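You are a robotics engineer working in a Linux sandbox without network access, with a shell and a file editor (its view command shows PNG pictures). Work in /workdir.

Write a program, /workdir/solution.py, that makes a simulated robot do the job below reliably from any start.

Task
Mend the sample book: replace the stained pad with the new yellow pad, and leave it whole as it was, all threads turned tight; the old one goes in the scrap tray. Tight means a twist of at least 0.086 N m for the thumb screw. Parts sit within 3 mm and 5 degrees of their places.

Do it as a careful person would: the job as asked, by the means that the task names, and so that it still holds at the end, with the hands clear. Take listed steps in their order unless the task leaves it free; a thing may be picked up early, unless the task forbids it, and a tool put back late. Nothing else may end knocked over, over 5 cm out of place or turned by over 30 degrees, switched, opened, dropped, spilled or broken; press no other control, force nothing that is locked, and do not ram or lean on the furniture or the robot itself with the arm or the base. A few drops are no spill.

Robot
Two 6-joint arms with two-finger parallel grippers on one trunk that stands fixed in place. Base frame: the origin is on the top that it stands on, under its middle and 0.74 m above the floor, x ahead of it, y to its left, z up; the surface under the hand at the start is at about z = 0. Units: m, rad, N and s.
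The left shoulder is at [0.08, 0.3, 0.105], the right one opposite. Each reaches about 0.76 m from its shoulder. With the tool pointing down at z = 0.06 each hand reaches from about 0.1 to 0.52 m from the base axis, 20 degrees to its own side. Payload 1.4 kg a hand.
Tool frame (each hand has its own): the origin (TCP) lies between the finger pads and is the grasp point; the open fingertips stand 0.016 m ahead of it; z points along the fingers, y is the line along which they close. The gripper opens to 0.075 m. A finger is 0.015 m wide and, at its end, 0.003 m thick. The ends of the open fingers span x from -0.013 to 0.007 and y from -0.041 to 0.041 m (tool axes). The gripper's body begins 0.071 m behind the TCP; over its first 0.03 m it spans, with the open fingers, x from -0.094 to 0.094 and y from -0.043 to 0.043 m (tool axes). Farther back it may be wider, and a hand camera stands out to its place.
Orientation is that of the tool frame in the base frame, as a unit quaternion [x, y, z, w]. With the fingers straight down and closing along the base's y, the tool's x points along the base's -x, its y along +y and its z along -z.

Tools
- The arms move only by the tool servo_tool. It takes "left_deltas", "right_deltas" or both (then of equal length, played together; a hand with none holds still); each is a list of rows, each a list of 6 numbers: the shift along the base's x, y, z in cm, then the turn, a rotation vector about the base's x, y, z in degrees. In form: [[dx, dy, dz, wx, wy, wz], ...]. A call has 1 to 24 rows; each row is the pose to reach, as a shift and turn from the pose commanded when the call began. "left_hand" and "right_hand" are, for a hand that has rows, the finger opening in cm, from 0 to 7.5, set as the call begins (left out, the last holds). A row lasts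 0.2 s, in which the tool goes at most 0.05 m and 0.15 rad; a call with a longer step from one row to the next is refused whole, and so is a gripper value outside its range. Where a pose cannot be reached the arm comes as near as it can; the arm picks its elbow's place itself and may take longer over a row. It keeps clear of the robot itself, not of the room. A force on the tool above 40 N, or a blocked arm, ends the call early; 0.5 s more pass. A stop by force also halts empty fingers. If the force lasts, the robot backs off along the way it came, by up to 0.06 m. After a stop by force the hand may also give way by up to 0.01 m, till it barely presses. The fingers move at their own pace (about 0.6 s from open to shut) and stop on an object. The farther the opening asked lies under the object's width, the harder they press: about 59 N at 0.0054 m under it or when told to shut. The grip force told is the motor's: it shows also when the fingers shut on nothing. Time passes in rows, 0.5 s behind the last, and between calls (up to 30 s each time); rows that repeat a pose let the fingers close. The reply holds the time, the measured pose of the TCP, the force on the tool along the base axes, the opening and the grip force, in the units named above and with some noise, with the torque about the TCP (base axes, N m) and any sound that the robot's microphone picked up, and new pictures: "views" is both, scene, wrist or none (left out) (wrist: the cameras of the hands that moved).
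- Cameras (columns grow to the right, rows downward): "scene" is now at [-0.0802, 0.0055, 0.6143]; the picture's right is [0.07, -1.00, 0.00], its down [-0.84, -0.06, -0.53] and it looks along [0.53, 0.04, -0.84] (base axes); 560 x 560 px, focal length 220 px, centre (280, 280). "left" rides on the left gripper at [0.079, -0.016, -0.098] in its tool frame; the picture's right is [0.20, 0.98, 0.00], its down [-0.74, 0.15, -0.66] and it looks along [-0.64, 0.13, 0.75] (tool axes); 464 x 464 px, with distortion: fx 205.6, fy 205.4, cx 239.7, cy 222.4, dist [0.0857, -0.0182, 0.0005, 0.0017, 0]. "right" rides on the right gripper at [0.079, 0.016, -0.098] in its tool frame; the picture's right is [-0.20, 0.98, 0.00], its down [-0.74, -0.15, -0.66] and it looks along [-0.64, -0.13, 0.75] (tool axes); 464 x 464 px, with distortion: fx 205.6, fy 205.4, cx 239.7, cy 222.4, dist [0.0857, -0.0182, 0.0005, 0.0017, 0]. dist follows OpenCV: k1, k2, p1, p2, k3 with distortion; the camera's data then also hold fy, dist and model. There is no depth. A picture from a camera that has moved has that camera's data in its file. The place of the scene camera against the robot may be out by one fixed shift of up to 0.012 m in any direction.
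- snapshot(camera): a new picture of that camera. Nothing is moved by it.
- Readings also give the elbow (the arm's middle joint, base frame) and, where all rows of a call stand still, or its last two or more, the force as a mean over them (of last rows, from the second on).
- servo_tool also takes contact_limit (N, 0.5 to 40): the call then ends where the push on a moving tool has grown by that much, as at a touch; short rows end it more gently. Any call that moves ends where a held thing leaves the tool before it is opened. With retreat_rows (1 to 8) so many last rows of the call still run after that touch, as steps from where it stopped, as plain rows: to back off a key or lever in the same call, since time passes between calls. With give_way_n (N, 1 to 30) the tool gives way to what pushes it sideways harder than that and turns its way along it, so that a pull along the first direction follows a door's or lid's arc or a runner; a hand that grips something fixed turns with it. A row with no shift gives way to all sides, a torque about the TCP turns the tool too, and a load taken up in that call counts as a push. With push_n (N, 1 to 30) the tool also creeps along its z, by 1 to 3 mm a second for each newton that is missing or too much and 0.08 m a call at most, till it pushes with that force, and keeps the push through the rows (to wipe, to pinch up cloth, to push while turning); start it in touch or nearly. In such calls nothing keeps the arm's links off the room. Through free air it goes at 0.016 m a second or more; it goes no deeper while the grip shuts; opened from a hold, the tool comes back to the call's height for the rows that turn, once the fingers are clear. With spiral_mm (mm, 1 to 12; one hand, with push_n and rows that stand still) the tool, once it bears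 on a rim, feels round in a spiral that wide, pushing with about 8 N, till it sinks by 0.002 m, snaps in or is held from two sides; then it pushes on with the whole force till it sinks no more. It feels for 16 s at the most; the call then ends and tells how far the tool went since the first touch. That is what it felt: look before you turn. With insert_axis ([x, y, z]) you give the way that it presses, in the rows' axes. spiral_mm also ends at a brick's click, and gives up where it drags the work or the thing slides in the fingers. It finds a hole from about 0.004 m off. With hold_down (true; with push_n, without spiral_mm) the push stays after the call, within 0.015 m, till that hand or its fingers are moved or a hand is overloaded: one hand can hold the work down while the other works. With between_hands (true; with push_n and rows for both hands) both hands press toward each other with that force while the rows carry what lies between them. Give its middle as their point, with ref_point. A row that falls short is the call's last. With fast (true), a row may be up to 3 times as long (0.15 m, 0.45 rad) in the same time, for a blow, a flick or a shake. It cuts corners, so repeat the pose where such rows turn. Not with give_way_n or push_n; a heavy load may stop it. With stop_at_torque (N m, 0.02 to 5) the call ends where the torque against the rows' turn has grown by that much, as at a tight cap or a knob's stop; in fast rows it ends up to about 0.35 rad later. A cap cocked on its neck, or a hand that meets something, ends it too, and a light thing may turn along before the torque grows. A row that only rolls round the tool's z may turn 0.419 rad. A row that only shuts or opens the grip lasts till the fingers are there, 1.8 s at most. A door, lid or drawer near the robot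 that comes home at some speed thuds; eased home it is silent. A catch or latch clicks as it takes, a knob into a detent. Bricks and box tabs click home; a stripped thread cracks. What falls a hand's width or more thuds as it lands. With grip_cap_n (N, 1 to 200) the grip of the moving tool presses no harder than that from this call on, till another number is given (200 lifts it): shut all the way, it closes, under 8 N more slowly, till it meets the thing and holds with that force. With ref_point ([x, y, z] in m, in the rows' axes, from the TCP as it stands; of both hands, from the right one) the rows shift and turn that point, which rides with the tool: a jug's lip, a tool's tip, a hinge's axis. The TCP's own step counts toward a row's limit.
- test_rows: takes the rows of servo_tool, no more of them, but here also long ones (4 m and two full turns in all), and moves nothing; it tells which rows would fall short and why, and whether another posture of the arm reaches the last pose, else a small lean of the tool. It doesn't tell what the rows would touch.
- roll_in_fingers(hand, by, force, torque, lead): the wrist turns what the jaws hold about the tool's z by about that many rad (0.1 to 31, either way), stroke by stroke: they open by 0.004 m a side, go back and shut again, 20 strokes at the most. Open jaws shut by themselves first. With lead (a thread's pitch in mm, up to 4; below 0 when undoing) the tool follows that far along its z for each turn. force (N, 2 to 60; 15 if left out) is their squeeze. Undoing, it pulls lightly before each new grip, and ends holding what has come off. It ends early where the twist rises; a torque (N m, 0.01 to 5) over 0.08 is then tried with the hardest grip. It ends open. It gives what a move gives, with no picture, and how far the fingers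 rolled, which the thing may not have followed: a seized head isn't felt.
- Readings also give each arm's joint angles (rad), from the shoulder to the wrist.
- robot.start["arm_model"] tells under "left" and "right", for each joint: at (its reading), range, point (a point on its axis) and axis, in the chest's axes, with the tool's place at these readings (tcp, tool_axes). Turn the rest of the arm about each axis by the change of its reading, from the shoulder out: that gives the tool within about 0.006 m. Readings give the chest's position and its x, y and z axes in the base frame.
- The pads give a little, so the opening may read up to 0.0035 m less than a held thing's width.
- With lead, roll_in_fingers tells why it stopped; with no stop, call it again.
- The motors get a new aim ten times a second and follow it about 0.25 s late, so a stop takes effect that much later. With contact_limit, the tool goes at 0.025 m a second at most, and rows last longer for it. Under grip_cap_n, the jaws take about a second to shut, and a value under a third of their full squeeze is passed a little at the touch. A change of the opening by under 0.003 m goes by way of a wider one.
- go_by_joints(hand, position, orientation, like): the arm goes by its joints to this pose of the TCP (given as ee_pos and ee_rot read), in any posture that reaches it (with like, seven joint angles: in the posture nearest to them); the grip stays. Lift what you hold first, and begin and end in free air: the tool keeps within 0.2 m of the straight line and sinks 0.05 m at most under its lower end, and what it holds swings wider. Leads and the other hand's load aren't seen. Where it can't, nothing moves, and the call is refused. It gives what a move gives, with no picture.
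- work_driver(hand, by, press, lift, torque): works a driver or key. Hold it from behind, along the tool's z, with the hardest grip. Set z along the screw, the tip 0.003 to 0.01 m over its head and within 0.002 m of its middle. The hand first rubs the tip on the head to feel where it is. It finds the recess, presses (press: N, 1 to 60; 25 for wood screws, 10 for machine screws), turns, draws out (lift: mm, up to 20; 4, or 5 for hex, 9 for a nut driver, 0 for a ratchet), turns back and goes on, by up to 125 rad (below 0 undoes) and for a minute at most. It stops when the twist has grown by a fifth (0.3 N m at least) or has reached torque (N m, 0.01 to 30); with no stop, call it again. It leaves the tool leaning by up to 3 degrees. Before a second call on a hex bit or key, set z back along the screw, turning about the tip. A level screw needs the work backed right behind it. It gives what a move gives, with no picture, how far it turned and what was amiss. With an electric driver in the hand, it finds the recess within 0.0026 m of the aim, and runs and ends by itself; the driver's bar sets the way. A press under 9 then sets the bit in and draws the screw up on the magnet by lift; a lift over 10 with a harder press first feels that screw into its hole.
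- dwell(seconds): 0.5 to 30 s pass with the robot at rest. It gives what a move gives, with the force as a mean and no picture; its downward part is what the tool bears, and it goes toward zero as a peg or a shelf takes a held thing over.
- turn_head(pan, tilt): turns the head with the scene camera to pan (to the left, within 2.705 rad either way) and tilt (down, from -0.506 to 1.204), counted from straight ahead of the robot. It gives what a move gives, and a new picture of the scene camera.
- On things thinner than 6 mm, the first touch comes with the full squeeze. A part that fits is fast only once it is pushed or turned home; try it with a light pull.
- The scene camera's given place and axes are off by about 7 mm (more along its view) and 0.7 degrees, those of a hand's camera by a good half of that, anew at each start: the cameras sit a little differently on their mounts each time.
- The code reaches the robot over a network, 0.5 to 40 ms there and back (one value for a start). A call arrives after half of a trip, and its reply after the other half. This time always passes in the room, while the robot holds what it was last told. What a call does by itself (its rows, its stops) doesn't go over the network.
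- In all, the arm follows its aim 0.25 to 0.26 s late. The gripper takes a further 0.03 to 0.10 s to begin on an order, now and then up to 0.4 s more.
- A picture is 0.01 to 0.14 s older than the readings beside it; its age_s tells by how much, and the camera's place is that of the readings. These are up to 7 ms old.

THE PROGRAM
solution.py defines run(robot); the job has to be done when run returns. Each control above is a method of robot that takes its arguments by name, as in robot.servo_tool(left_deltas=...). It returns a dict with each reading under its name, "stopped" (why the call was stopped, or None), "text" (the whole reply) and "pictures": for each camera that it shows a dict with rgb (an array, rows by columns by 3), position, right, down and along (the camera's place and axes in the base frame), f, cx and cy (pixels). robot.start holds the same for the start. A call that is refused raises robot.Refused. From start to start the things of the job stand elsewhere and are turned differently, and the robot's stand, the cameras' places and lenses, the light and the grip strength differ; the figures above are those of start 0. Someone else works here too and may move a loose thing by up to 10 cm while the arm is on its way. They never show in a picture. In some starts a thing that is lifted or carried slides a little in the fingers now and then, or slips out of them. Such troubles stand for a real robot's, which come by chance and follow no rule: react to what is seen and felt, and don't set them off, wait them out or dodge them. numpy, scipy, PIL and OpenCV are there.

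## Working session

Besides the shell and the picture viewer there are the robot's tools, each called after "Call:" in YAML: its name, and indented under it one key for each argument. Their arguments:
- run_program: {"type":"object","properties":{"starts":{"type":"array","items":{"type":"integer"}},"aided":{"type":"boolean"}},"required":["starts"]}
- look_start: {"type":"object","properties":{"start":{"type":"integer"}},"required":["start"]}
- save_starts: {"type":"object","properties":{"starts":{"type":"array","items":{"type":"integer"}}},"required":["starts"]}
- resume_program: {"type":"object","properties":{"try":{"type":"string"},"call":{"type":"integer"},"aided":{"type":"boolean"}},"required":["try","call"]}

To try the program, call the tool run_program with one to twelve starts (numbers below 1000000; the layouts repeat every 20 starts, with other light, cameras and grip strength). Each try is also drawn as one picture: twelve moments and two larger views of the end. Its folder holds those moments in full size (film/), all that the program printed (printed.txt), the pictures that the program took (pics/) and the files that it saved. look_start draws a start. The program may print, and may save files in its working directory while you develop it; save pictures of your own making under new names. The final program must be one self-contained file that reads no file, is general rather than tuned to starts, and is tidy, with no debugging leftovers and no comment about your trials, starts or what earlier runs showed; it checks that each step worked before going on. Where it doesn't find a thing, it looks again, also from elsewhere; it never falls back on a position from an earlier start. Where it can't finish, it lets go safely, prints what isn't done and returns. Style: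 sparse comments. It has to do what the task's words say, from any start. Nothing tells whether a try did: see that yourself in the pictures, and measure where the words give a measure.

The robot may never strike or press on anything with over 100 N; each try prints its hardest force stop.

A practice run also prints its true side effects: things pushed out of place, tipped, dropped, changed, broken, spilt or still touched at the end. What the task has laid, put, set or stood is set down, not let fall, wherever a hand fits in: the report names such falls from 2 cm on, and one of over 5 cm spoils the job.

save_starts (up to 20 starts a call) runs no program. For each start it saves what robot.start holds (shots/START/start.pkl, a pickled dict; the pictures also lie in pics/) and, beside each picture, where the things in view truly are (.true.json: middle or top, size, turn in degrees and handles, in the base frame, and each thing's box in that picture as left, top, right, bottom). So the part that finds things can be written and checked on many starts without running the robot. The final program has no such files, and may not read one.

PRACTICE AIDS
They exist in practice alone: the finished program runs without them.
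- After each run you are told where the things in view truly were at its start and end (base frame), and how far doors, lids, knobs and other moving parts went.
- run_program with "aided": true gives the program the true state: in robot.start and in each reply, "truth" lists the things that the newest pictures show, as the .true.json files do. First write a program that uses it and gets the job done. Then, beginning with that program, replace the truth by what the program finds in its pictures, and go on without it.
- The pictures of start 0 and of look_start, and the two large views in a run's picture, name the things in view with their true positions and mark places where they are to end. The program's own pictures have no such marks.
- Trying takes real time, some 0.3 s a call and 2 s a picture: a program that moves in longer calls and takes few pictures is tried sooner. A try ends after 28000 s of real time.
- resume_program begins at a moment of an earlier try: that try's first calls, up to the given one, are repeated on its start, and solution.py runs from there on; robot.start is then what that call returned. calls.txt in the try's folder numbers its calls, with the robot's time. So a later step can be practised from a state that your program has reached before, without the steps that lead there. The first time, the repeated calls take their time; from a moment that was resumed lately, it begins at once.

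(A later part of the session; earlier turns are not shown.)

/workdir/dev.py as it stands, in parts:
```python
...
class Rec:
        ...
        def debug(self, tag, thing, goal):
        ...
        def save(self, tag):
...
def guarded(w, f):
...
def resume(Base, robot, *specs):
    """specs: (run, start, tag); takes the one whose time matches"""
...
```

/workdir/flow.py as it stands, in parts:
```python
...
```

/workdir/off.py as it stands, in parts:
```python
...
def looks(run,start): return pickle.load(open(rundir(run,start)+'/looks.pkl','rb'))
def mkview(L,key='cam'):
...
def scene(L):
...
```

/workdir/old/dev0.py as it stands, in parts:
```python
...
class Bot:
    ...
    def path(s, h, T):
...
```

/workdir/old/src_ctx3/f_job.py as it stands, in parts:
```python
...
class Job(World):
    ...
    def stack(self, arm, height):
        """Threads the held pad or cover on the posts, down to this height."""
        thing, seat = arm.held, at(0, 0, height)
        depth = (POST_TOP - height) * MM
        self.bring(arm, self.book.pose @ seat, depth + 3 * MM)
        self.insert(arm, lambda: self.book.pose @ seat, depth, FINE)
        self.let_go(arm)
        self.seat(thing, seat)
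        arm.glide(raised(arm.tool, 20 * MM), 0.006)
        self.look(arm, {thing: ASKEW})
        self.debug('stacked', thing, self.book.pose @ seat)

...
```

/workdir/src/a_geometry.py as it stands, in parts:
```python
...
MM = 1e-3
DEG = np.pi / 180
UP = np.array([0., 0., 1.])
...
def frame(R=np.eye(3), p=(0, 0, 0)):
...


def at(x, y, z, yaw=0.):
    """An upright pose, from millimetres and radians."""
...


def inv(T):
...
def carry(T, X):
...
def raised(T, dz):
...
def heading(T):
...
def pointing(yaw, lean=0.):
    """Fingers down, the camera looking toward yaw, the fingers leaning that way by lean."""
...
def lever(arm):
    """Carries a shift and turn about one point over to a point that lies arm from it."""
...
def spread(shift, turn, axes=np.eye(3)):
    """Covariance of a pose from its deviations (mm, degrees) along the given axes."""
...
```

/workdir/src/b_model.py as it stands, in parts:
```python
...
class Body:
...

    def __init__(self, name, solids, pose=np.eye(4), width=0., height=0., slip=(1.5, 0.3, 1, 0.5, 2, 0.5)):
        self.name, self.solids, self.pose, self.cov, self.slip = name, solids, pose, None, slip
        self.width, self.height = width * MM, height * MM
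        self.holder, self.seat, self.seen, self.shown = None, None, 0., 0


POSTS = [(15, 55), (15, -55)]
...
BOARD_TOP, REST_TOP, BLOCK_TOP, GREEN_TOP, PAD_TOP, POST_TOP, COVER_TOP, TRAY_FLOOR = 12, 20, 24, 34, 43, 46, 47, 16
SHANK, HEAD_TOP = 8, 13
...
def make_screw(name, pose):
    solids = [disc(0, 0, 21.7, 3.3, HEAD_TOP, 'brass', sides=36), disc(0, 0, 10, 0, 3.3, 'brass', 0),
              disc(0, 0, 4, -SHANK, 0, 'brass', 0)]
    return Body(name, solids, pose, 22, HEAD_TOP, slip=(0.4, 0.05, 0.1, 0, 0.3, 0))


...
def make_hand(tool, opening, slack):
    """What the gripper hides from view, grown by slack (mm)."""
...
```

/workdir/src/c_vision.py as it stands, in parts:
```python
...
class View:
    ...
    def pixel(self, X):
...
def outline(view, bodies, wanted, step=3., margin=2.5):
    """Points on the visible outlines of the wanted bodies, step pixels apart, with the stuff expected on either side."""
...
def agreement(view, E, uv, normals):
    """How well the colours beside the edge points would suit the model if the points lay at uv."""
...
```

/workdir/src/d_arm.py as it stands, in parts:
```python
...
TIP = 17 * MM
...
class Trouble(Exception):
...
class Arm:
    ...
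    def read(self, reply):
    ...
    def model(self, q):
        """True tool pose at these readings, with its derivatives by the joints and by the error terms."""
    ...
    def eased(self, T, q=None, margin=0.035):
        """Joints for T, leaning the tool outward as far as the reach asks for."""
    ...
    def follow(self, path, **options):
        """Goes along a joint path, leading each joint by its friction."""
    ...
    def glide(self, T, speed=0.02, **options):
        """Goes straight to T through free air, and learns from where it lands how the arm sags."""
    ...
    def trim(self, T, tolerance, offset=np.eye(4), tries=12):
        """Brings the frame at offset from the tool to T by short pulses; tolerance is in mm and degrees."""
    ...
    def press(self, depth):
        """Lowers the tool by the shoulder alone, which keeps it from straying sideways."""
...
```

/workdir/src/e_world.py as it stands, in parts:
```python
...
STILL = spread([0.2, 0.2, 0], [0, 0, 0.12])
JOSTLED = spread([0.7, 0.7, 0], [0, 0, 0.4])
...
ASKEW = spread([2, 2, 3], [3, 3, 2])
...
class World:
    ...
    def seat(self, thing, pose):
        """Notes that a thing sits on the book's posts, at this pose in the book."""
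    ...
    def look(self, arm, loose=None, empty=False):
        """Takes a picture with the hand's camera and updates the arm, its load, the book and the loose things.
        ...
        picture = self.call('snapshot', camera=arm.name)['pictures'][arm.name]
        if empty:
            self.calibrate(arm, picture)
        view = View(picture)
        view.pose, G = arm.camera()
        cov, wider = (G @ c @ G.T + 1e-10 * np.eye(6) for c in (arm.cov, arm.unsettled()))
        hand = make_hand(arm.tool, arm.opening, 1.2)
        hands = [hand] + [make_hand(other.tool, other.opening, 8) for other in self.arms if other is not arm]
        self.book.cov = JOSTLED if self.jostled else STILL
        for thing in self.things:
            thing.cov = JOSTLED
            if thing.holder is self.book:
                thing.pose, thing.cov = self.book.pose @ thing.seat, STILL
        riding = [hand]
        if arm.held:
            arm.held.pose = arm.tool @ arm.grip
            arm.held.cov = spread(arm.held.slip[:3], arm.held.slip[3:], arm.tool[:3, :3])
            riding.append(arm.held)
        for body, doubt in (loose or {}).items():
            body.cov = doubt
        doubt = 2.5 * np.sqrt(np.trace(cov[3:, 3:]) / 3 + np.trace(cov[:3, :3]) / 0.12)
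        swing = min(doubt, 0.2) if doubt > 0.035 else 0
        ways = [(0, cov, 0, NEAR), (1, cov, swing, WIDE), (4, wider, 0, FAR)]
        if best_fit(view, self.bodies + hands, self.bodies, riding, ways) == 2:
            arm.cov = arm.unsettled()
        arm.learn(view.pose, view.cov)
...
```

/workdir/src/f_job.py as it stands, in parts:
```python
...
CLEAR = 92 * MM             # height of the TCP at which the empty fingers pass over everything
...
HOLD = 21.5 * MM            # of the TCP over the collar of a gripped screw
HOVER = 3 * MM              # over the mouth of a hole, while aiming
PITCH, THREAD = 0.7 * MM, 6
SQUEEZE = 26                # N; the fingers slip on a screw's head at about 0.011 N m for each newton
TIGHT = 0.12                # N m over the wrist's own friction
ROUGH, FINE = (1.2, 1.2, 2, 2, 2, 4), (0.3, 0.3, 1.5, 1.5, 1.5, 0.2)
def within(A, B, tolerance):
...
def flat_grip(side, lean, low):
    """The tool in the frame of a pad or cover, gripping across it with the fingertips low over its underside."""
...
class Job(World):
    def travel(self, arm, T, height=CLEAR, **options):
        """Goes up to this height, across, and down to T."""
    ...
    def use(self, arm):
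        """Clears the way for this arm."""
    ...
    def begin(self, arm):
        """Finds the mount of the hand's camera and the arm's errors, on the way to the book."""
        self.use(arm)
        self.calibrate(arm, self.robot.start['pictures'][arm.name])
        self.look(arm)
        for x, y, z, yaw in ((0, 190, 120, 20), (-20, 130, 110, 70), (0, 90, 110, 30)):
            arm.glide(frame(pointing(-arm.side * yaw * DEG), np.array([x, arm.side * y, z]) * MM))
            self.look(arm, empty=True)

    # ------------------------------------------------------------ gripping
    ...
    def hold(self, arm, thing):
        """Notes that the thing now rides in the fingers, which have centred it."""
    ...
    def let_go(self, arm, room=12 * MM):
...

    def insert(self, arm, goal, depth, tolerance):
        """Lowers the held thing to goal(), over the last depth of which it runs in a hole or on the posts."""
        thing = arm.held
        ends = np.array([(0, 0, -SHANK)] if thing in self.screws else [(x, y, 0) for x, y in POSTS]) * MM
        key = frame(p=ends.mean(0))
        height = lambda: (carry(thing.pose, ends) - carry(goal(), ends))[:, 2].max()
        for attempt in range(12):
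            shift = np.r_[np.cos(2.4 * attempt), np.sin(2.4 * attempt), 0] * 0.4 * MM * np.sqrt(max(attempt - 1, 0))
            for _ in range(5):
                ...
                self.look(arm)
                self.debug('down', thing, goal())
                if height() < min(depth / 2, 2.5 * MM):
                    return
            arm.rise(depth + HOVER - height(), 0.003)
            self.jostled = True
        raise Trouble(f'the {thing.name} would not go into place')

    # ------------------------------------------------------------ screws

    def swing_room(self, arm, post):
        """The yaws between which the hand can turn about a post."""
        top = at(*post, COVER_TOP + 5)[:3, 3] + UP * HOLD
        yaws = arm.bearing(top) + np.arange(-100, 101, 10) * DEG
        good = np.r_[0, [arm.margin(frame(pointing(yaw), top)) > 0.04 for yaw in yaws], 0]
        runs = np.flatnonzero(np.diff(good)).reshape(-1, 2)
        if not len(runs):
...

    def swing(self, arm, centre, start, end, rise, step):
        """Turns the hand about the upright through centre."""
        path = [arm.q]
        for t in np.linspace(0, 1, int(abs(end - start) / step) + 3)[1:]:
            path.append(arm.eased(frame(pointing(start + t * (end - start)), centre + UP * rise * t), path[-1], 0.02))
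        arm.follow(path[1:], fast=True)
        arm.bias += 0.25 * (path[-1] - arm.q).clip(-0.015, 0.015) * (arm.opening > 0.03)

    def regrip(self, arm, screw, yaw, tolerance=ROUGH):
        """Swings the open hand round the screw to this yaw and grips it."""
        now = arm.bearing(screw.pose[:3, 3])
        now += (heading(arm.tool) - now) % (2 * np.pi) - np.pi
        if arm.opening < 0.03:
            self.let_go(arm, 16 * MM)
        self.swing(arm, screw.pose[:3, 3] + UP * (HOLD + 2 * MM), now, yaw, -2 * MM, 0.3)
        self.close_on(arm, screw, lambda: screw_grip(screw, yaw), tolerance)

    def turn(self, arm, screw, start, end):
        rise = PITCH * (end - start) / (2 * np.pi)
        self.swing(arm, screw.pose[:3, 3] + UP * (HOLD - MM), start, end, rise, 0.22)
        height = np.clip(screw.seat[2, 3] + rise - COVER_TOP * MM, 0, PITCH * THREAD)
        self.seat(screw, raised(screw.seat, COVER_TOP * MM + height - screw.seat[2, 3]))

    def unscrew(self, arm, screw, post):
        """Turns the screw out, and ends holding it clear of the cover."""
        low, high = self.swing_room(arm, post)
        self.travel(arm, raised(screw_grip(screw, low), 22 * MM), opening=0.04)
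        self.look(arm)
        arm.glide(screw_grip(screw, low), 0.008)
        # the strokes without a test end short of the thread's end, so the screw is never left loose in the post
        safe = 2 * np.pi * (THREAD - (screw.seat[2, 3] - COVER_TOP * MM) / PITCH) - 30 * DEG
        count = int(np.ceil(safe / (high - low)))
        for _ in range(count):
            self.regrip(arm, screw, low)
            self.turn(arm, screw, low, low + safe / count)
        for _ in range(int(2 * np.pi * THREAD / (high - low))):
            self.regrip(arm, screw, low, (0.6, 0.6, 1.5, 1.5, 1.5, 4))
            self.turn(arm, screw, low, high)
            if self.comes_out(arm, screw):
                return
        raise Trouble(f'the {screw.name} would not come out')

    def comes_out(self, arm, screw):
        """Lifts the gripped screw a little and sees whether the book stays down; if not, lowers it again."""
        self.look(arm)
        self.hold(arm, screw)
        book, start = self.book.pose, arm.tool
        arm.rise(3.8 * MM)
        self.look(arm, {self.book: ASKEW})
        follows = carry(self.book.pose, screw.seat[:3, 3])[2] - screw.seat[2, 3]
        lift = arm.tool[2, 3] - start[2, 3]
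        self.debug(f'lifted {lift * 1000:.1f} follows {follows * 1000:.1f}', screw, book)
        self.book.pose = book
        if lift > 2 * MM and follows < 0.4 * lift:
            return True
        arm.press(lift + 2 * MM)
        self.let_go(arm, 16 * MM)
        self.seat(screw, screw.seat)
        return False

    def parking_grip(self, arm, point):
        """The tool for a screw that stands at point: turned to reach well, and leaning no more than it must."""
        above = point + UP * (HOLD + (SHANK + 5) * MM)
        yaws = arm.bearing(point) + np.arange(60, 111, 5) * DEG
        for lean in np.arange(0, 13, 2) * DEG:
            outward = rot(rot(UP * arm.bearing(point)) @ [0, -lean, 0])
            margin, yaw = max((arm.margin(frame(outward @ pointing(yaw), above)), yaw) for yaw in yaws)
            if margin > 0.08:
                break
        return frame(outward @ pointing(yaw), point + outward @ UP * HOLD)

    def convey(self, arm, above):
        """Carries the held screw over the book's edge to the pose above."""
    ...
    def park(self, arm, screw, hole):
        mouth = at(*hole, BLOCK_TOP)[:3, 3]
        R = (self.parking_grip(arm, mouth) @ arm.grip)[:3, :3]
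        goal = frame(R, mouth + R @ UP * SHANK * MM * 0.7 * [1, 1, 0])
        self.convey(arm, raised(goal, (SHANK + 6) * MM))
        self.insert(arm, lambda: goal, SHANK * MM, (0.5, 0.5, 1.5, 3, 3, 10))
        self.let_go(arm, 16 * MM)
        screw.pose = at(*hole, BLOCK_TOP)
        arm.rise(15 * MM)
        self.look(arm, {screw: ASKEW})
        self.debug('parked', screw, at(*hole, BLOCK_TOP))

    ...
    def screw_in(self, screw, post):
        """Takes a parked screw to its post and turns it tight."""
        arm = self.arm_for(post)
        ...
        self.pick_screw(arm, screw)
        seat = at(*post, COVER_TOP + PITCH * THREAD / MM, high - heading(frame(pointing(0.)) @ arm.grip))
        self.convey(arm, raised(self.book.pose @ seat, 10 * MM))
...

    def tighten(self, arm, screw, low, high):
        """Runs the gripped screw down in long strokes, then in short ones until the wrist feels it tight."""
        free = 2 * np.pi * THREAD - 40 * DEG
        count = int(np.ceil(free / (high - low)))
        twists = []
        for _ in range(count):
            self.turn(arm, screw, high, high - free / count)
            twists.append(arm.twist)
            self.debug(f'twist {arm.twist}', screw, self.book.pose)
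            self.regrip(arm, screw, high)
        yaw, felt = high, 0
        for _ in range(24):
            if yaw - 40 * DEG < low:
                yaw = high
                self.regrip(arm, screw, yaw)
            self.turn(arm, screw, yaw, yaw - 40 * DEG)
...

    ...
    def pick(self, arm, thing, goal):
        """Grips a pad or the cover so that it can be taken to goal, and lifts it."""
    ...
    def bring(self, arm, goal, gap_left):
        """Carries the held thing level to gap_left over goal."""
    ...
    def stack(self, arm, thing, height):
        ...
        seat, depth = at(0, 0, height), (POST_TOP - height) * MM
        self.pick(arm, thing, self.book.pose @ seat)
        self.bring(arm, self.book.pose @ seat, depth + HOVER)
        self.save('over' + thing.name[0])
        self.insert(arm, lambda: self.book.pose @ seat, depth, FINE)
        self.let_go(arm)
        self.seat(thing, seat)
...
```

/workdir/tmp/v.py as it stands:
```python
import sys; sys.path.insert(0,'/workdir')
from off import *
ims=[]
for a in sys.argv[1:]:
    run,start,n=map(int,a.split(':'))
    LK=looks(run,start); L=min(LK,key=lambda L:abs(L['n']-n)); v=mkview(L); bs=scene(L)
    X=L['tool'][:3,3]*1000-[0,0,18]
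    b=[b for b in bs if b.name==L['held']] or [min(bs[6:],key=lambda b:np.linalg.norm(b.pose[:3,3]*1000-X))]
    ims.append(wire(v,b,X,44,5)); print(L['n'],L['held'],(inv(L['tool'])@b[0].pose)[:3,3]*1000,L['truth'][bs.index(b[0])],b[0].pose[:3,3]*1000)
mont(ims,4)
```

```bash
cd /workdir && sed -n 135,162p runs/017_start13/notes.txt | cut -c1-200; python tmp/v.py 17:13:500 17:13:510 17:13:520 17:13:540 17:4:440 17:4:450 17:6:640 17:6:650
```

```text
422 look l [16.4 54.9 79.3] jump [ 0.4 -0.2 -0.1 -0.  -0.  -0.1] book [-0.2 -0.8 -0.   0.1] w0 work:450/0.84 book:180/0.67 stai:78/0.28 cove:79/0.70 scra:72/0.14 left:17/0.00 righ:37/0.49
425 look l [15.6 53.6 79. ] jump [-0.3 -0.4 -0.  -0.1  0.1 -0. ] book [-0.2 -0.8 -0.   0.1] w0 work:446/0.86 book:178/0.69 stai:78/0.24 cove:80/0.69 scra:72/0.14 left:18/0.06 righ:36/0.56
427 look l [15.9 54.  79.1] jump [-0.  0.  0.  0. -0.  0.] book [-0.2 -0.8 -0.   0.1] w0 work:453/0.87 book:181/0.69 stai:82/0.26 cove:79/0.67 scra:73/0.15 left:16/0.00 righ:38/0.47
427 above [ 0.32 -0.32  6.47  0.3   0.41  0.37] true ([16, 54, 57], -71.0, 0)
428 pressed [-0.01 -0.26  5.06  0.4   0.56  0.35] true ([16, 54, 56], -71.0, 0)
429 look l [15.9 54.1 78.7] jump [ 0.3  0.1  1.  -0.1 -0.1  0. ] book [-0.4 -0.8 -0.   0.2] w0 work:444/0.86 book:180/0.71 stai:77/0.31 cove:77/0.68 scra:73/0.16 left:19/0.05 righ:37/0.51
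429 above [ 0.52 -0.26  6.01  0.35  0.44  0.27] true ([16, 54, 56], -71.0, 0)
430 pressed [ 0.7  -0.27  5.96  0.4   0.4   0.28] true ([16, 54, 56], -71.0, 0)
431 look l [16.  54.1 78.7] jump [-0.  -0.   0.1 -0.   0.  -0. ] book [-0.4 -0.8 -0.   0.3] w0 work:437/0.84 book:178/0.72 stai:77/0.36 cove:78/0.69 scra:73/0.15 left:19/0.05 righ:38/0.50
444 look l [16.5 53.4 78.7] jump [-0.   0.2 -1.   0.1  0.1  0. ] book [-0.4 -0.8 -0.   0.3] w0 work:443/0.86 book:175/0.70 stai:75/0.36 cove:74/0.70 scra:72/0.17 left:17/0.00 righ:36/0.53
457 look l [15.1 52.3 78.9] jump [-0.4 -0.4 -0.  -0.   0.  -0.1] book [-0.4 -0.8 -0.   0.3] w0 work:432/0.87 book:183/0.68 stai:76/0.29 cove:77/0.65 scra:72/0.15 left:17/0.00 righ:36/0.56
463 look l [16.8 54.2 79.2] jump [ 0.8  0.9 -0.   0.  -0.   0.2] book [-0.4 -0.8 -0.   0.3] w0 work:437/0.85 book:173/0.69 stai:76/0.33 cove:75/0.69 scra:74/0.19 left:19/0.00 righ:38/0.53
466 look l [15.7 53.2 79.1] jump [-0.3 -0.3 -0.  -0.   0.  -0. ] book [-0.4 -0.8 -0.   0.3] w0 work:436/0.84 book:177/0.72 stai:77/0.30 cove:75/0.69 scra:74/0.16 left:18/0.00 righ:37/0.49
466 above [ 0.13 -1.13  6.47  0.32  1.05  1.32] true ([15, 53, 57], -70.0, 1)
467 pressed [ 0.13 -1.15  5.08  0.43  1.18  1.32] true ([16, 53, 56], -70.0, 1)
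468 look l [15.7 53.2 78.7] jump [ 0.   0.   1.  -0.1 -0.1  0. ] book [-0.3 -0.9 -0.   0.2] w1 work:440/0.86 book:175/0.69 stai:78/0.35 cove:77/0.74 scra:74/0.16 left:17/0.00 righ:36/0.44
481 look l [16.1 53.3 78.8] jump [-0.4 -0.5 -0.9  0.1  0.  -0.1] book [-0.2 -0.8 -0.   0.2] w0 work:455/0.86 book:183/0.66 stai:74/0.30 cove:77/0.69 scra:72/0.18 left:17/0.00 righ:37/0.51
489 look l [15.7 54.  79.1] jump [-0.6 -0.  -0.   0.   0.1 -0. ] book [-0.2 -0.8 -0.   0.2] w0 work:446/0.86 book:177/0.69 stai:76/0.32 cove:77/0.71 scra:73/0.19 left:17/0.00 righ:36/0.58
502 look l [15.3 55.7 76.4] jump [ 0.5  0.1  0.1 -0.1  0.   0.1] book [-0.2 -0.7 -0.   0.2] w0 work:445/0.89 book:176/0.56 stai:71/0.23 cove:74/0.61 scra:71/0.15 left:19/0.00 righ:33/0.52
515 look l [16.3 53.9 78.8] jump [-0.2 -0.5 -0.1 -0.  -0.  -0. ] book [-0.2 -0.6 -0.   0.2] w0 work:438/0.86 book:171/0.58 stai:78/0.32 cove:77/0.65 scra:77/0.17 left:17/0.00 righ:39/0.41
526 above [ 0.84 -0.02  6.24 -0.01 -0.17  0.23] true ([17, 55, 57], -71.0, 1)
527 pressed [ 0.84 -0.08  5.04  0.07 -0.05  0.15] true ([17, 55, 56], -71.0, 1)
528 look l [16.8 55.6 78.6] jump [ 0.6  1.   0.9  0.  -0.1  0.1] book [ 0.3  0.1 -0.  -0.1] w1 work:451/0.86 book:169/0.73 stai:75/0.27 cove:76/0.68 scra:73/0.14 left:16/0.00 righ:38/0.42
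541 look l [16.9 55.  78.7] jump [-0.1 -0.  -0.7  0.1  0.  -0.1] book [ 0.4  0.  -0.  -0.1] w1 work:448/0.88 book:171/0.71 stai:76/0.29 cove:76/0.66 scra:72/0.15 left:17/0.00 righ:38/0.42
550 look l [16.1 54.3 78.7] jump [-0.1 -0.2 -0.3 -0.1  0.   0. ] book [ 0.4  0.  -0.  -0.1] w2 work:442/0.86 book:176/0.71 stai:77/0.31 cove:81/0.68 scra:71/0.15 left:17/0.00 righ:39/0.46
563 look l [15.4 54.2 79.1] jump [-0.4 -0.4  0.   0.   0.  -0.1] book [ 0.4  0.  -0.  -0.1] w0 work:439/0.86 book:173/0.70 stai:79/0.20 cove:79/0.67 scra:74/0.14 left:17/0.00 righ:37/0.46
568 look l [16.1 54.3 78.8] jump [ 0.  -0.1 -0.   0.  -0.  -0. ] book [ 0.5  0.  -0.  -0.1] w0 work:441/0.85 book:173/0.69 stai:77/0.23 cove:81/0.65 scra:74/0.18 left:16/0.00 righ:35/0.49
568 above [-0.36 -0.85  6.18  0.19  0.3   0.56] true ([16, 54, 56], -71.0, 1)
502 left thumb screw [-0.94 -0.   21.46] ([15, 56, 54], -71.0, 0) [14.4  55.67 54.92]
515 left thumb screw [-0.95 -0.   21.46] ([17, 54, 56], -71.0, 1) [15.62 53.57 57.35]
515 left thumb screw [-0.95 -0.   21.46] ([17, 54, 56], -71.0, 1) [15.62 53.57 57.35]
541 left thumb screw [-0.94 -0.   21.46] ([17, 55, 56], -71.0, 1) [16.09 54.84 57.24]
371 left thumb screw [ 0.29  0.02 21.75] ([15, 54, 56], -59.0, 1) [14.24 54.33 52.37]
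371 left thumb screw [ 0.29  0.02 21.75] ([15, 54, 56], -59.0, 1) [14.24 54.33 52.37]
607 left thumb screw [ 0.17  0.01 22.43] ([15, 54, 54], -68.0, 1) [14.57 54.05 50.71]
607 left thumb screw [ 0.17  0.01 22.43] ([15, 54, 54], -68.0, 1) [14.57 54.05 50.71]
```

View /workdir/tmp/a.png

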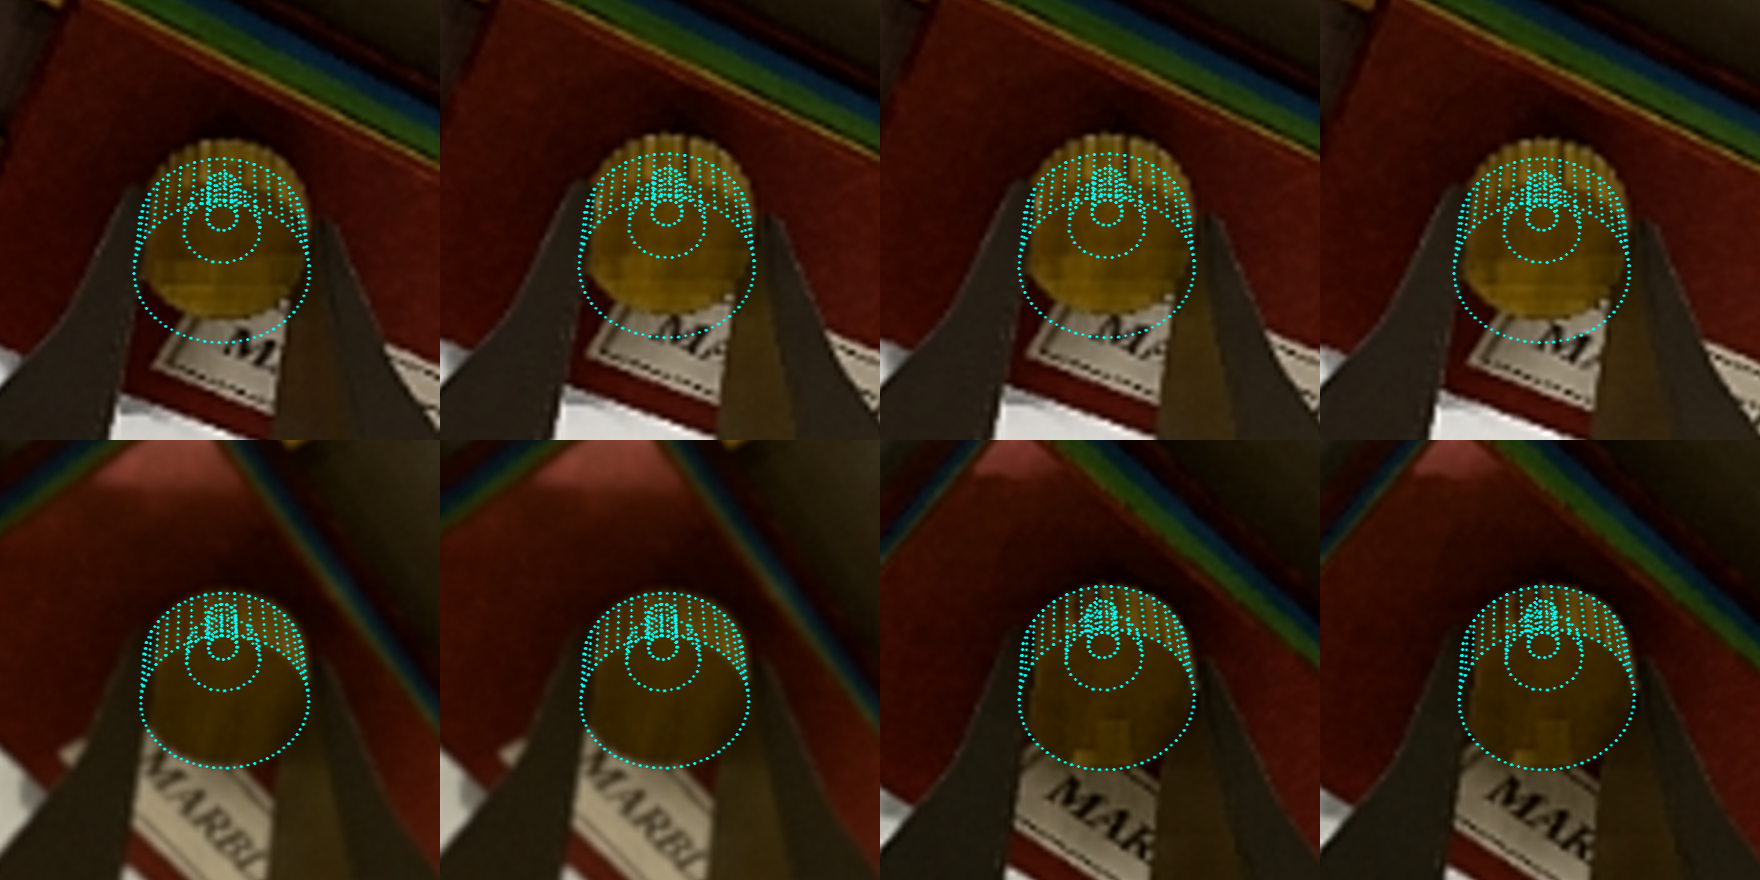

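```bash
cd /workdir && python tmp/e.py 17; grep -B14 -A3 "CHECKPOINT inl" runs/017_start4/notes.txt | cut -c1-200; for s in 1 2 3 5 6 7 10; do echo == $s; awk '/CHECKPOINT covered/,/CHECKPOINT inl/' runs/017_start$s/notes.txt | grep -v " look " | cut -c1-120; done
```

```text
13 380 slide cover [-0.1  0.2  2.4] tilt 0 est err [-0.4  0.5  0.2] seen 0.73
book l -         12 mean [-0.19  0.13 -0.  ] sd [0.12 0.19 0.  ]
book l cover     12 mean [-0.26  0.11 -0.  ] sd [0.4  0.32 0.  ]
book l screw     12 mean [-0.29  0.15 -0.07] sd [0.33 0.33 0.12]
book l w pad     11 mean [-0.03  0.09 -0.  ] sd [0.43 0.35 0.  ]
book r -         12 mean [-0.16  0.03 -0.  ] sd [0.29 0.15 0.  ]
book r d pad     12 mean [-0.43  0.03 -0.  ] sd [0.46 0.39 0.  ]
book r screw     5 mean [-0.6   0.15  0.05] sd [0.34 0.51 0.36]
cover l away     12 mean [-0.18  0.11 -0.01] sd [0.18 0.21 0.27]
cover l book     12 mean [-0.32  0.36  0.19] sd [0.13 0.17 0.3 ]
d pad r away     11 mean [-0.17  0.36  0.2 ] sd [0.23 0.24 0.18]
d pad r book     12 mean [-0.19  0.39  0.35] sd [0.3  0.32 0.38]
screw l away     12 mean [0.07 0.42 0.08] sd [0.15 0.24 0.36]
screw l book     12 mean [-0.27  0.16 -0.22] sd [0.46 0.22 1.14]
screw r away     5 mean [-0.15  0.31  0.01] sd [0.12 0.14 0.18]
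screw r book     5 mean [-0.16 -0.09  0.12] sd [0.2  0.35 0.31]
w pad l away     11 mean [-0.39 -0.29  0.3 ] sd [0.22 0.34 0.32]
w pad l book     11 mean [-0.35  0.18  0.55] sd [0.17 0.15 0.27]
343 look l [109.2  21.9  56.4] jump [-0.2 -1.1  0.3 -0.   0.   0. ] book [-0.5 -0.4 -0.  -0.2] w0 work:320/0.78 book:237/0.35 new :86/0.42 cove:143/0.85 left:31/0.55 righ:47/0.09
345 look l [108.9  23.2  42.3] jump [ 0.3  0.2 -0.1 -0.  -0.   0. ] book [-0.6 -0.4 -0.  -0.2] w0 work:309/0.80 book:247/0.33 new :73/0.04 cove:117/0.94 left:36/0.67 righ:52/0.27
347 look l [110.1  26.9  45.2] jump [ 0.9  1.7  0.7  0.  -0.1  0.2] book [-0.6 -0.4 -0.  -0.2] w0 work:312/0.81 book:243/0.32 new :71/0.21 cove:114/0.89 left:35/0.60 righ:53/0.09
349 look l [109.7  26.1  45.1] jump [ 0.1  0.1  0.  -0.  -0.   0. ] book [-0.5 -0.4 -0.  -0.2] w0 work:311/0.81 book:244/0.33 new :71/0.32 cove:114/0.90 left:35/0.49 righ:52/0.12
351 look l [109.7  26.1  45.2] jump [-0.1 -0.2  0.  -0.   0.  -0. ] book [-0.5 -0.4 -0.  -0.2] w0 work:312/0.84 book:243/0.33 new :72/0.39 cove:116/0.91 left:19/0.68 righ:52/0.08
351 gripped [109.11  26.19  23.46   0.41   0.2   -0.01] true ([109, 25, 27], 154.0, 0)
361 CHECKPOINT overl t=637
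362 look l [16.3 54.6 82.3] jump [ 0.1 -0.2 -0.8 -0.   0.1  0.1] book [-0.5 -0.4 -0.  -0.2] w1 work:461/0.83 book:101/0.32 cove:63/0.87 left:18/0.72 righ:33/0.82
367 look l [14.6 53.2 79.3] jump [-0.3 -0.6  0.3 -0.   0.  -0.2] book [-0.4 -0.4 -0.  -0.2] w1 work:459/0.81 book:104/0.33 cove:66/0.85 left:15/0.80 righ:33/0.73
369 look l [14.9 53.7 79.4] jump [-0.  -0.1 -0.3  0.   0.1 -0. ] book [-0.4 -0.4 -0.  -0.2] w0 work:453/0.82 book:104/0.37 cove:62/0.87 left:16/0.75 righ:34/0.71
369 above [ 0.24 -0.57  6.46  0.15  0.45  0.35] true ([16, 54, 61], -59.0, 1)
370 pressed [-0.75 -0.4   0.6   0.73  1.27  0.3 ] true ([15, 54, 56], -59.0, 1)
371 look l [14.5 53.9 74.1] jump [ 0.3  0.3  0.6 -0.  -0.1  0. ] book [-0.3 -0.8 -0.  -0.3] w0 work:458/0.81 book:116/0.41 cove:63/0.86 left:14/1.00 righ:35/0.74
371 down [-0.75  0.17  1.17  0.73  1.19  0.41] true ([15, 54, 56], -59.0, 1)
371 CHECKPOINT inl t=645
Traceback (most recent call last):
  File "/workdir/dev.py", line 70, in guarded
    try: f()
== 1
440 CHECKPOINT covered t=686
473 gripped [110.78  22.34  23.67   0.35   0.17  -0.07] true ([111, 23, 27], 156.0, 0)
481 CHECKPOINT overl t=756
484 above [ 0.68 -0.63  6.72 -0.06  0.66  0.55] true ([15, 53, 61], -71.0, 1)
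485 pressed [-0.   -0.38  1.45  0.57  1.27  0.56] true ([14, 54, 56], -71.0, 2)
486 down [0.21 0.02 1.69 0.55 1.26 0.63] true ([14, 54, 56], -71.0, 2)
494 above [ 0.08 -0.32  6.27  0.32  0.85  0.86] true ([14, 53, 61], -70.0, 1)
495 pressed [-0.46  0.9   1.1   0.97  1.52  0.95] true ([14, 54, 56], -70.0, 2)
496 down [-0.38  0.09  1.72  0.86  1.41  0.8 ] true ([14, 54, 56], -70.0, 2)
504 above [ 0.29 -0.69  6.6   0.28  0.79  1.08] true ([14, 53, 61], -70.0, 1)
505 pressed [-0.42 -0.07  1.27  0.85  1.48  1.05] true ([14, 54, 56], -70.0, 2)
506 down [-0.29 -0.17  1.69  0.84  1.39  1.03] true ([14, 54, 56], -70.0, 2)
516 above [0.94 0.16 6.08 0.8  0.89 2.18] true ([15, 54, 61], -69.0, 2)
517 pressed [0.23 0.86 0.99 1.36 1.59 2.19] true ([15, 54, 56], -69.0, 2)
518 down [0.57 0.59 1.7  1.32 1.47 2.11] true ([15, 54, 56], -69.0, 2)
533 above [-0.26 -0.32  7.58  0.72  0.95  2.09] true ([14, 53, 62], -69.0, 1)
534 pressed [-1.67  0.44  1.23  1.53  1.79  2.04] true ([13, 54, 56], -69.0, 2)
535 down [-0.84  0.33  1.75  1.42  1.63  2.25] true ([13, 54, 56], -69.0, 2)
543 above [ 0.99 -0.99  6.14  0.56  1.2   2.44] true ([15, 53, 61], -69.0, 1)
544 pressed [ 0.28 -0.52  1.04  1.21  1.92  2.46] true ([15, 53, 56], -69.0, 2)
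545 down [ 0.47 -0.57  1.71  1.18  1.82  2.39] true ([15, 53, 56], -69.0, 2)
555 above [0.11 0.45 5.55 0.71 1.15 2.58] true ([14, 54, 60], -69.0, 1)
556 pressed [-0.42  0.69  1.48  1.16  1.64  2.58] true ([14, 54, 56], -69.0, 2)
557 down [-0.29  0.83  1.75  1.16  1.59  2.58] true ([14, 54, 56], -69.0, 2)
570 above [ 0.03 -1.6   6.33  0.95  1.15  2.27] true ([14, 52, 61], -69.0, 2)
571 pressed [-0.74 -0.96  1.38  1.55  1.8   2.29] true ([14, 52, 56], -70.0, 2)
572 down [-0.39 -1.16  1.77  1.49  1.7   2.2 ] true ([14, 52, 56], -70.0, 2)
580 above [1.2  0.21 6.77 0.98 1.28 3.01] true ([15, 54, 61], -69.0, 2)
581 pressed [ 0.67  1.39 -0.76  1.97  2.13  3.04] true ([16, 54, 54], -69.0, 1)
582 down [ 2.17  1.42 -0.51  1.85  2.04  2.64] true ([16, 54, 54], -69.0, 1)
582 CHECKPOINT inl t=855
== 2
521 CHECKPOINT covered t=767
545 gripped [109.54  24.85  24.07   0.25  -0.12   0.01] true ([109, 24, 27], 162.0, 0)
555 CHECKPOINT overl t=833
560 above [ 0.12 -0.46  7.54  0.12  0.67  0.84] true ([15, 53, 61], -58.0, 1)
561 pressed [-0.35  0.32  2.16  0.71  1.36  0.9 ] true ([15, 54, 56], -58.0, 2)
563 above [ 0.33 -0.58  5.05  0.4   1.    0.84] true ([16, 54, 59], -58.0, 1)
564 pressed [ 0.22 -0.21  1.65  0.75  1.35  0.88] true ([15, 54, 56], -58.0, 2)
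565 down [ 0.03 -0.31  2.09  0.73  1.33  0.89] true ([15, 54, 56], -58.0, 2)
567 above [ 0.45 -0.69  5.14  0.37  0.98  0.88] true ([16, 53, 59], -58.0, 1)
568 pressed [ 0.07  0.08 -0.26  1.06  1.57  0.88] true ([16, 54, 54], -58.0, 0)
569 down [0.63 0.1  0.22 1.06 1.45 0.84] true ([16, 54, 54], -58.0, 0)
569 CHECKPOINT inl t=848
== 3
446 CHECKPOINT covered t=689
463 gripped [108.38  25.43  24.71  -0.01  -0.49  -0.04] true ([109, 25, 27], 153.0, 0)
471 CHECKPOINT overl t=744
477 above [ 0.33 -0.46  5.59  0.44  0.42  0.56] true ([15, 54, 59], -79.0, 1)
478 pressed [0.1  0.09 0.52 0.99 0.86 0.57] true ([15, 54, 55], -79.0, 1)
479 down [ 0.22 -0.14  1.27  0.9   0.77  0.59] true ([15, 54, 55], -79.0, 1)
479 CHECKPOINT inl t=751
== 5
346 CHECKPOINT covered t=588
368 gripped [108.99  24.12  23.45  -0.03  -0.43  -0.08] true ([110, 23, 27], 153.0, 0)
378 CHECKPOINT overl t=650
393 above [ 0.51 -0.33  5.44  0.02  0.05 -0.25] true ([16, 54, 60], -62.0, 0)
394 pressed [-0.27  0.33 -0.7   0.78  1.12 -0.2 ] true ([15, 54, 54], -62.0, 1)
395 down [ 0.48  0.33 -0.37  0.74  1.07 -0.38] true ([15, 54, 54], -62.0, 1)
395 CHECKPOINT inl t=665
== 6
575 CHECKPOINT covered t=826
592 gripped [108.82  26.13  23.18   0.31  -0.68   0.03] true ([109, 24, 27], 154.0, 0)
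601 CHECKPOINT overl t=882
605 above [ 0.78 -0.11  5.52  0.02  0.5   0.15] true ([16, 54, 60], -68.0, 0)
606 pressed [ 0.04  0.46 -0.91  0.67  1.37  0.16] true ([15, 54, 54], -68.0, 1)
607 down [ 0.42  0.59 -0.49  0.66  1.3   0.07] true ([15, 54, 54], -68.0, 1)
607 CHECKPOINT inl t=888
== 7
417 CHECKPOINT covered t=676
433 gripped [108.82  24.35  24.4   -0.13  -0.17   0.03] true ([109, 24, 27], 156.0, 0)
443 CHECKPOINT overl t=733
456 above [ 0.32 -0.55  5.76 -0.19 -0.13 -0.19] true ([14, 53, 59], -40.0, 1)
457 pressed [ 0.31  0.13 -0.23  0.5   0.71 -0.23] true ([15, 54, 54], -40.0, 1)
458 down [ 0.85  0.79  0.17  0.55  0.54 -0.31] true ([15, 54, 54], -40.0, 1)
458 CHECKPOINT inl t=747
== 10
417 CHECKPOINT covered t=669
438 gripped [109.03  25.14  23.73   0.33  -0.01   0.09] true ([109, 24, 27], 161.0, 0)
446 CHECKPOINT overl t=730
452 above [ 0.51 -0.63  6.38  0.47  0.48  0.76] true ([15, 53, 61], -70.0, 0)
453 pressed [ 0.27  0.01 -0.18  1.39  0.97  0.68] true ([15, 54, 54], -70.0, 0)
454 down [0.64 0.41 0.01 1.31 0.99 0.58] true ([15, 54, 54], -70.0, 0)
454 CHECKPOINT inl t=737
```

```bash
cd /workdir && cat > tmp/sl.py <<'EOF'
import sys; sys.path.insert(0,'/workdir')
from off import *
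for st in (0,1,2,3,4,5,6,7,10,11,13,15):
    LK=looks(17,st); grip=None; row=[]
    for L in LK:
        if L['held'] and 'screw' in L['held']:
            bs=scene(L); i=[b.name for b in bs].index(L['held']); b=bs[i]; v=mkview(L)
            if grip is None: grip=inv(L['cam0'])@L['pre'][i][0]; row.append('|')
            b.pose=v.pose@grip
            tool=v.pose@inv(L['mount']); hand=make_hand(tool,L['opening'],1.2)
            E=outline(v,bs+[hand],[b],1.5)
            sh=np.arange(-2,8,.2)
            sc=agreement(v,E,v.pixel(E['X']-sh[:,None,None]*UP*MM),E['n'])
            row.append('%.1f(%.0f)'%(sh[sc.argmax()],sc.max()*10))
        else: grip=None
    print(st,' '.join(row[:34]))
EOF
python tmp/sl.py
```

```text
0 | -0.2(8) -0.6(8) -0.4(9) -0.4(9) 3.4(8) | -2.0(9) 7.4(4) 2.2(6) 2.0(5) 0.6(8)
1 | 4.0(8) 5.2(8) 4.2(9) 3.2(8) | 3.4(9) -0.6(8) -0.4(9) -0.4(9) -0.4(9) | 1.8(8) 1.4(8) -2.0(9) 0.8(9) 1.0(9) 0.2(9) 1.0(8) 1.4(8) 0.2(9) 1.0(9) 1.2(8) 1.0(9) -2.0(9) 0.6(9) 1.4(8) -0.0(9) 1.0(9) 1.2(8) 0.2(9) 1.0(8) 1.0(9) -2.0(9)
2 | 2.6(8) 4.6(7) -0.0(8) -0.0(8) -0.2(8) 4.0(8) -0.2(8) 3.0(7) | 4.0(9) -1.0(8) -1.2(8) -0.2(9) | 0.2(8) 4.0(9) -0.0(9) 0.2(10) -0.0(9) -0.0(10)
3 | 4.0(8) -1.0(7) -0.4(9) -0.4(9) 3.2(8) | 1.0(10) -0.0(9) -0.4(9) -0.4(9) | -0.6(9) -0.6(9) -0.6(10)
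4 | 4.0(7) 4.6(8) 0.2(8) 4.6(8) 3.4(8) | 0.6(8) -2.0(7) -1.8(8) -1.8(7) 2.2(8) | -0.0(7) 4.2(8) 0.2(8) 0.2(9)
5 | 3.8(6) 4.4(8) 4.2(8) 4.4(8) 3.4(8) | -0.2(8) -2.0(7) -2.0(8) 2.6(8) | -0.4(8) -0.2(9) -0.2(9) -0.2(9)
6 | -0.0(9) -0.4(8) -0.0(9) 3.0(8) | 0.6(9) -2.0(7) -1.4(7) 2.4(8) | -0.4(9) -0.2(9) -0.0(9)
7 | 0.4(9) -0.6(8) -0.6(9) -0.6(9) 3.0(7) | 0.4(9) -1.8(8) -1.8(8) -1.8(8) 3.0(8) | -0.8(9) 0.2(9) -0.0(9) 0.4(10)
10 | 4.2(8) 5.2(7) 3.8(9) 4.0(9) 3.2(8) | -0.2(10) -0.4(8) -0.0(9) -0.4(9) | -0.0(8) -0.2(8) -0.2(9) 0.2(9)
11 | 0.8(9) 0.4(9) 0.6(9) 3.4(7) | 0.8(9) -1.4(8) -2.0(9) 3.0(8)
13 | -0.4(9) -1.0(7) -0.4(9) -0.4(9) 3.0(8) | 4.0(9) -0.2(9) 0.2(9) 0.4(9) -0.4(9) | 3.8(9) 3.6(9) 3.6(9) 3.8(9) 3.8(9) 3.8(9) 3.6(9) 3.6(9) 3.6(9) 3.6(9) 3.8(9) 3.6(9) 3.8(9) 3.8(9) 3.8(9) 3.8(9) 3.8(9) 3.8(9) 3.8(9) 3.8(9) 3.8(9)
15 | 4.0(8) -0.2(8) 4.6(8) 3.4(8) | 0.2(10) -2.0(8) -1.6(9) 2.6(8)
```

```bash
cd /workdir && cp -r src old/src_ctx4 && python - <<'EOF'
import re
p='src/f_job.py'; s=open(p).read()
a=s.index("    def insert(self"); b=s.index("    # ------------------------------------------------------------ screws")
s=s[:a]+'''    def offer(self, arm, goal, depth, tolerance, attempt):
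        """Aims the held thing at goal(), over the last depth of which it runs in a hole or on the posts, and lowers it
        till it is in or bears on the rim. Each attempt aims a little differently. Returns the height that is left."""
        thing = arm.held
        ends = np.array([(0, 0, -SHANK)] if thing in self.screws else [(x, y, 0) for x, y in POSTS]) * MM
        key, hover = frame(p=ends.mean(0)), (5 if thing in self.screws else 3) * MM
        height = lambda: (carry(thing.pose, ends) - carry(goal(), ends))[:, 2].max()
        shift = np.r_[np.cos(2.4 * attempt), np.sin(2.4 * attempt), 0] * 0.4 * MM * np.sqrt(max(attempt - 0.5, 0))
        arm.rise(depth + hover - height(), 0.003)
        for _ in range(5):
            self.look(arm)
            tool, J, _ = arm.model(arm.q)
            way = (lever((thing.pose @ key)[:3, 3] - tool[:3, 3]) @ J)[:3, 1]
            above = frame(p=shift + UP * depth + way / way[2] * hover) @ goal() @ key
            if within(above, thing.pose @ key, 1.3 * np.array(tolerance)):
                break
            if not within(above, thing.pose @ key, (4, 4, 4, 4, 4, 8)):
                arm.glide(raised(above, MM) @ inv(arm.grip @ key), 0.004)
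            arm.trim(above, tolerance, arm.grip @ key)
        self.debug('above', thing, goal())
        if not within(above, thing.pose @ key, (4, 4, 4, 5, 5, 20)):
            raise Trouble(f'the {thing.name} could not be brought over its place')
        arm.press(height() - depth + min(depth, 4 * MM) + 3 * MM)
        self.jostled = True
        self.debug('pressed', thing, goal())
        if 2 * MM < height() < depth - MM:
            arm.glide(raised(goal(), -2 * MM) @ inv(arm.grip), 0.002)
        self.look(arm)
        self.debug('down', thing, goal())
        return height()

'''+s[b:]
a=s.index("    def swing(self"); b=s.index("    def regrip(self")
s=s[:a]+'''    def swing(self, arm, centre, start, end, rise, step, aside=0.):
        """Turns the hand about the upright through centre, which lies aside along the tool's x."""
        path = [arm.q]
        for t in np.linspace(0, 1, int(abs(end - start) / step) + 3)[1:]:
            T = frame(pointing(start + t * (end - start)), centre + UP * rise * t) @ frame(p=[-aside, 0, 0])
            path.append(arm.eased(T, path[-1], 0.02))
        arm.follow(path[1:], fast=True)
        arm.bias += 0.25 * (path[-1] - arm.q).clip(-0.015, 0.015) * (arm.opening > 0.03)

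'''+s[b:]
a=s.index("    def turn(self"); b=s.index("    def unscrew(self")
s=s[:a]+'''    def turn(self, arm, screw, start, end):
        rise, grip = PITCH * (end - start) / (2 * np.pi), inv(arm.tool) @ screw.pose
        self.swing(arm, screw.pose[:3, 3] + UP * (grip[2, 3] - MM), start, end, rise, 0.22, grip[0, 3])
        if screw.holder:
            height = np.clip(screw.seat[2, 3] + rise - COVER_TOP * MM, 0, PITCH * THREAD)
            self.seat(screw, raised(screw.seat, COVER_TOP * MM + height - screw.seat[2, 3]))

'''+s[b:]
s=s.replace('''            if self.comes_out(arm, screw):
                return
''','''            self.look(arm)
            self.hold(arm, screw)
            if not self.is_fast(arm, screw, screw.seat):
                return
''')
a=s.index("    def comes_out(self"); b=s.index("    def parking_grip(self")
s=s[:a]+'''    def is_fast(self, arm, screw, seat):
        """Pulls lightly at the held screw. If the book follows, sets it back and lets go of the screw."""
        book, start = self.book.pose, arm.tool
        arm.rise(3.8 * MM)
        self.look(arm, {self.book: ASKEW})
        follows = carry(self.book.pose, seat[:3, 3])[2] - seat[2, 3]
        lift = arm.tool[2, 3] - start[2, 3]
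        self.debug(f'lifted {lift * 1000:.1f} follows {follows * 1000:.1f}', screw, book)
        self.book.pose = book
        if lift > 2 * MM and follows < 0.4 * lift:
            return False
        arm.press(lift + 2 * MM)
        self.let_go(arm, 16 * MM)
        self.seat(screw, seat)
        return True

'''+s[b:]
s=s.replace('''        self.insert(arm, lambda: goal, SHANK * MM, (0.5, 0.5, 1.5, 3, 3, 10))
''','''        if all(self.offer(arm, lambda: goal, SHANK * MM, (0.5, 0.5, 1.5, 3, 3, 10), 2 * k) > 5 * MM for k in range(8)):
            raise Trouble(f'the {screw.name} would not go into a hole of the block')
''')
a=s.index("        seat = at(*post, COVER_TOP + PITCH"); b=s.index("    def tighten(self")
s=s[:a]+'''        seat = at(*post, COVER_TOP + PITCH * THREAD / MM, high + heading(frame(pointing(0.)) @ arm.grip))
        depth = (POST_TOP + SHANK) * MM - seat[2, 3]
        self.convey(arm, raised(self.book.pose @ seat, 10 * MM))
        self.save('over' + screw.name[0])
        for attempt in range(14):
            left = self.offer(arm, lambda: self.book.pose @ seat, depth, (0.3, 0.3, 1.5, 1.5, 1.5, 5), attempt)
            self.turn(arm, screw, high, high - FIRST_TURN)
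            self.look(arm)
            self.debug('turned', screw, self.book.pose @ seat)
            if self.is_fast(arm, screw, raised(seat, -PITCH / 4)):
                break
            arm.grip = inv(arm.tool) @ raised(screw.pose, -max(left - depth, 0))
            self.swing(arm, raised(arm.tool, 2 * MM)[:3, 3], high - FIRST_TURN, high, 0, 0.3)
        else:
            raise Trouble(f'the {screw.name} would not take in its post')
        self.save('in' + screw.name[0])
        self.tighten(arm, screw, low, high)

'''+s[b:]
s=s.replace('''        free = 2 * np.pi * THREAD - 40 * DEG
''','''        free = 2 * np.pi * THREAD - FIRST_TURN - 40 * DEG
''').replace('''            self.turn(arm, screw, high, high - free / count)
            twists.append(arm.twist)
            self.debug(f'twist {arm.twist}', screw, self.book.pose)
            self.regrip(arm, screw, high)
        yaw, felt = high, 0
''','''            self.regrip(arm, screw, high)
            self.turn(arm, screw, high, high - free / count)
            twists.append(arm.twist)
            self.debug(f'twist {arm.twist}', screw, self.book.pose)
        yaw, felt = low, 0
''').replace("Runs the gripped screw down","Runs the screw down")
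s=s.replace("PITCH, THREAD = 0.7 * MM, 6\n","PITCH, THREAD, FIRST_TURN = 0.7 * MM, 6, 100 * DEG\n").replace("HOVER = 3 * MM              # over the mouth of a hole, while aiming\n","")
s=s.replace("self.bring(arm, self.book.pose @ seat, depth + HOVER)","self.bring(arm, self.book.pose @ seat, depth + 3 * MM)")
s=s.replace('''        self.insert(arm, lambda: self.book.pose @ seat, depth, FINE)
''','''        if all(self.offer(arm, lambda: self.book.pose @ seat, depth, FINE, k) > min(depth / 2, 2.5 * MM) for k in range(14)):
            raise Trouble(f'the {thing.name} would not go on the posts')
''')
s=s.replace('''        self.pick(arm, thing, self.book.pose @ seat)
''','''        if thing is self.new:
            self.travel(self.use(arm), raised(self.book.pose @ flat_grip(-arm.side, 0, 0), CLEAR - TIP))
            self.look(arm, {self.book: JOSTLED})
            self.look(arm)
        self.pick(arm, thing, self.book.pose @ seat)
''')
open(p,'w').write(s)
p='src/e_world.py'; s=open(p).read()
s=s.replace('''        self.book.cov = JOSTLED if self.jostled else STILL
''','''        hidden = arm.held in (self.new, self.cover, self.old)
        self.book.cov = (None, STILL, JOSTLED)[1 + self.jostled - hidden]
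''').replace('''            arm.held.cov = spread(arm.held.slip[:3], arm.held.slip[3:], arm.tool[:3, :3])
''','''            arm.held.cov = spread([1.5, 0.3, 1], [0.5, 2, 0.5], arm.tool[:3, :3]) if hidden else None
''')
open(p,'w').write(s)
p='src/b_model.py'; s=open(p).read()
s=s.replace(", slip=(1.5, 0.3, 1, 0.5, 2, 0.5)","").replace("self.cov, self.slip = name, solids, pose, None, slip","self.cov = name, solids, pose, None").replace(", slip=(0.4, 0.05, 0.1, 0, 0.3, 0)","")
open(p,'w').write(s)
EOF
grep -n "holder in loose" -B3 -A4 src/c_vision.py; cat > solution.py <<'EOF'
import sys; sys.path.insert(0, '/workdir')
from flow import *
def run(robot):
    w, tag = resume(Job, robot, (17, 1, 'overl'))
    def go():
        screw, post = w.screws[0], POSTS[0]; arm = w.left
        w.pick_screw = lambda *a: None; w.convey = lambda *a: None; w.save = lambda *a: None
        w.screw_in(screw, post)
    guarded(w, go)
EOF
```

```text
178-    start, priors = view.pose, [b.pose for b in loose]
179-    links = np.eye(6 + 6 * len(loose))
180-    for i, b in enumerate(loose):
181:        if b.holder in loose:
182-            k = loose.index(b.holder)
183-            links[6 * i + 6:6 * i + 12, 6 * k + 6:6 * k + 12] = lever(b.pose[:3, 3] - b.holder.pose[:3, 3])
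184-    info = np.linalg.inv(links @ block_diag(cov, *[b.cov for b in loose]) @ links.T)
185-
```

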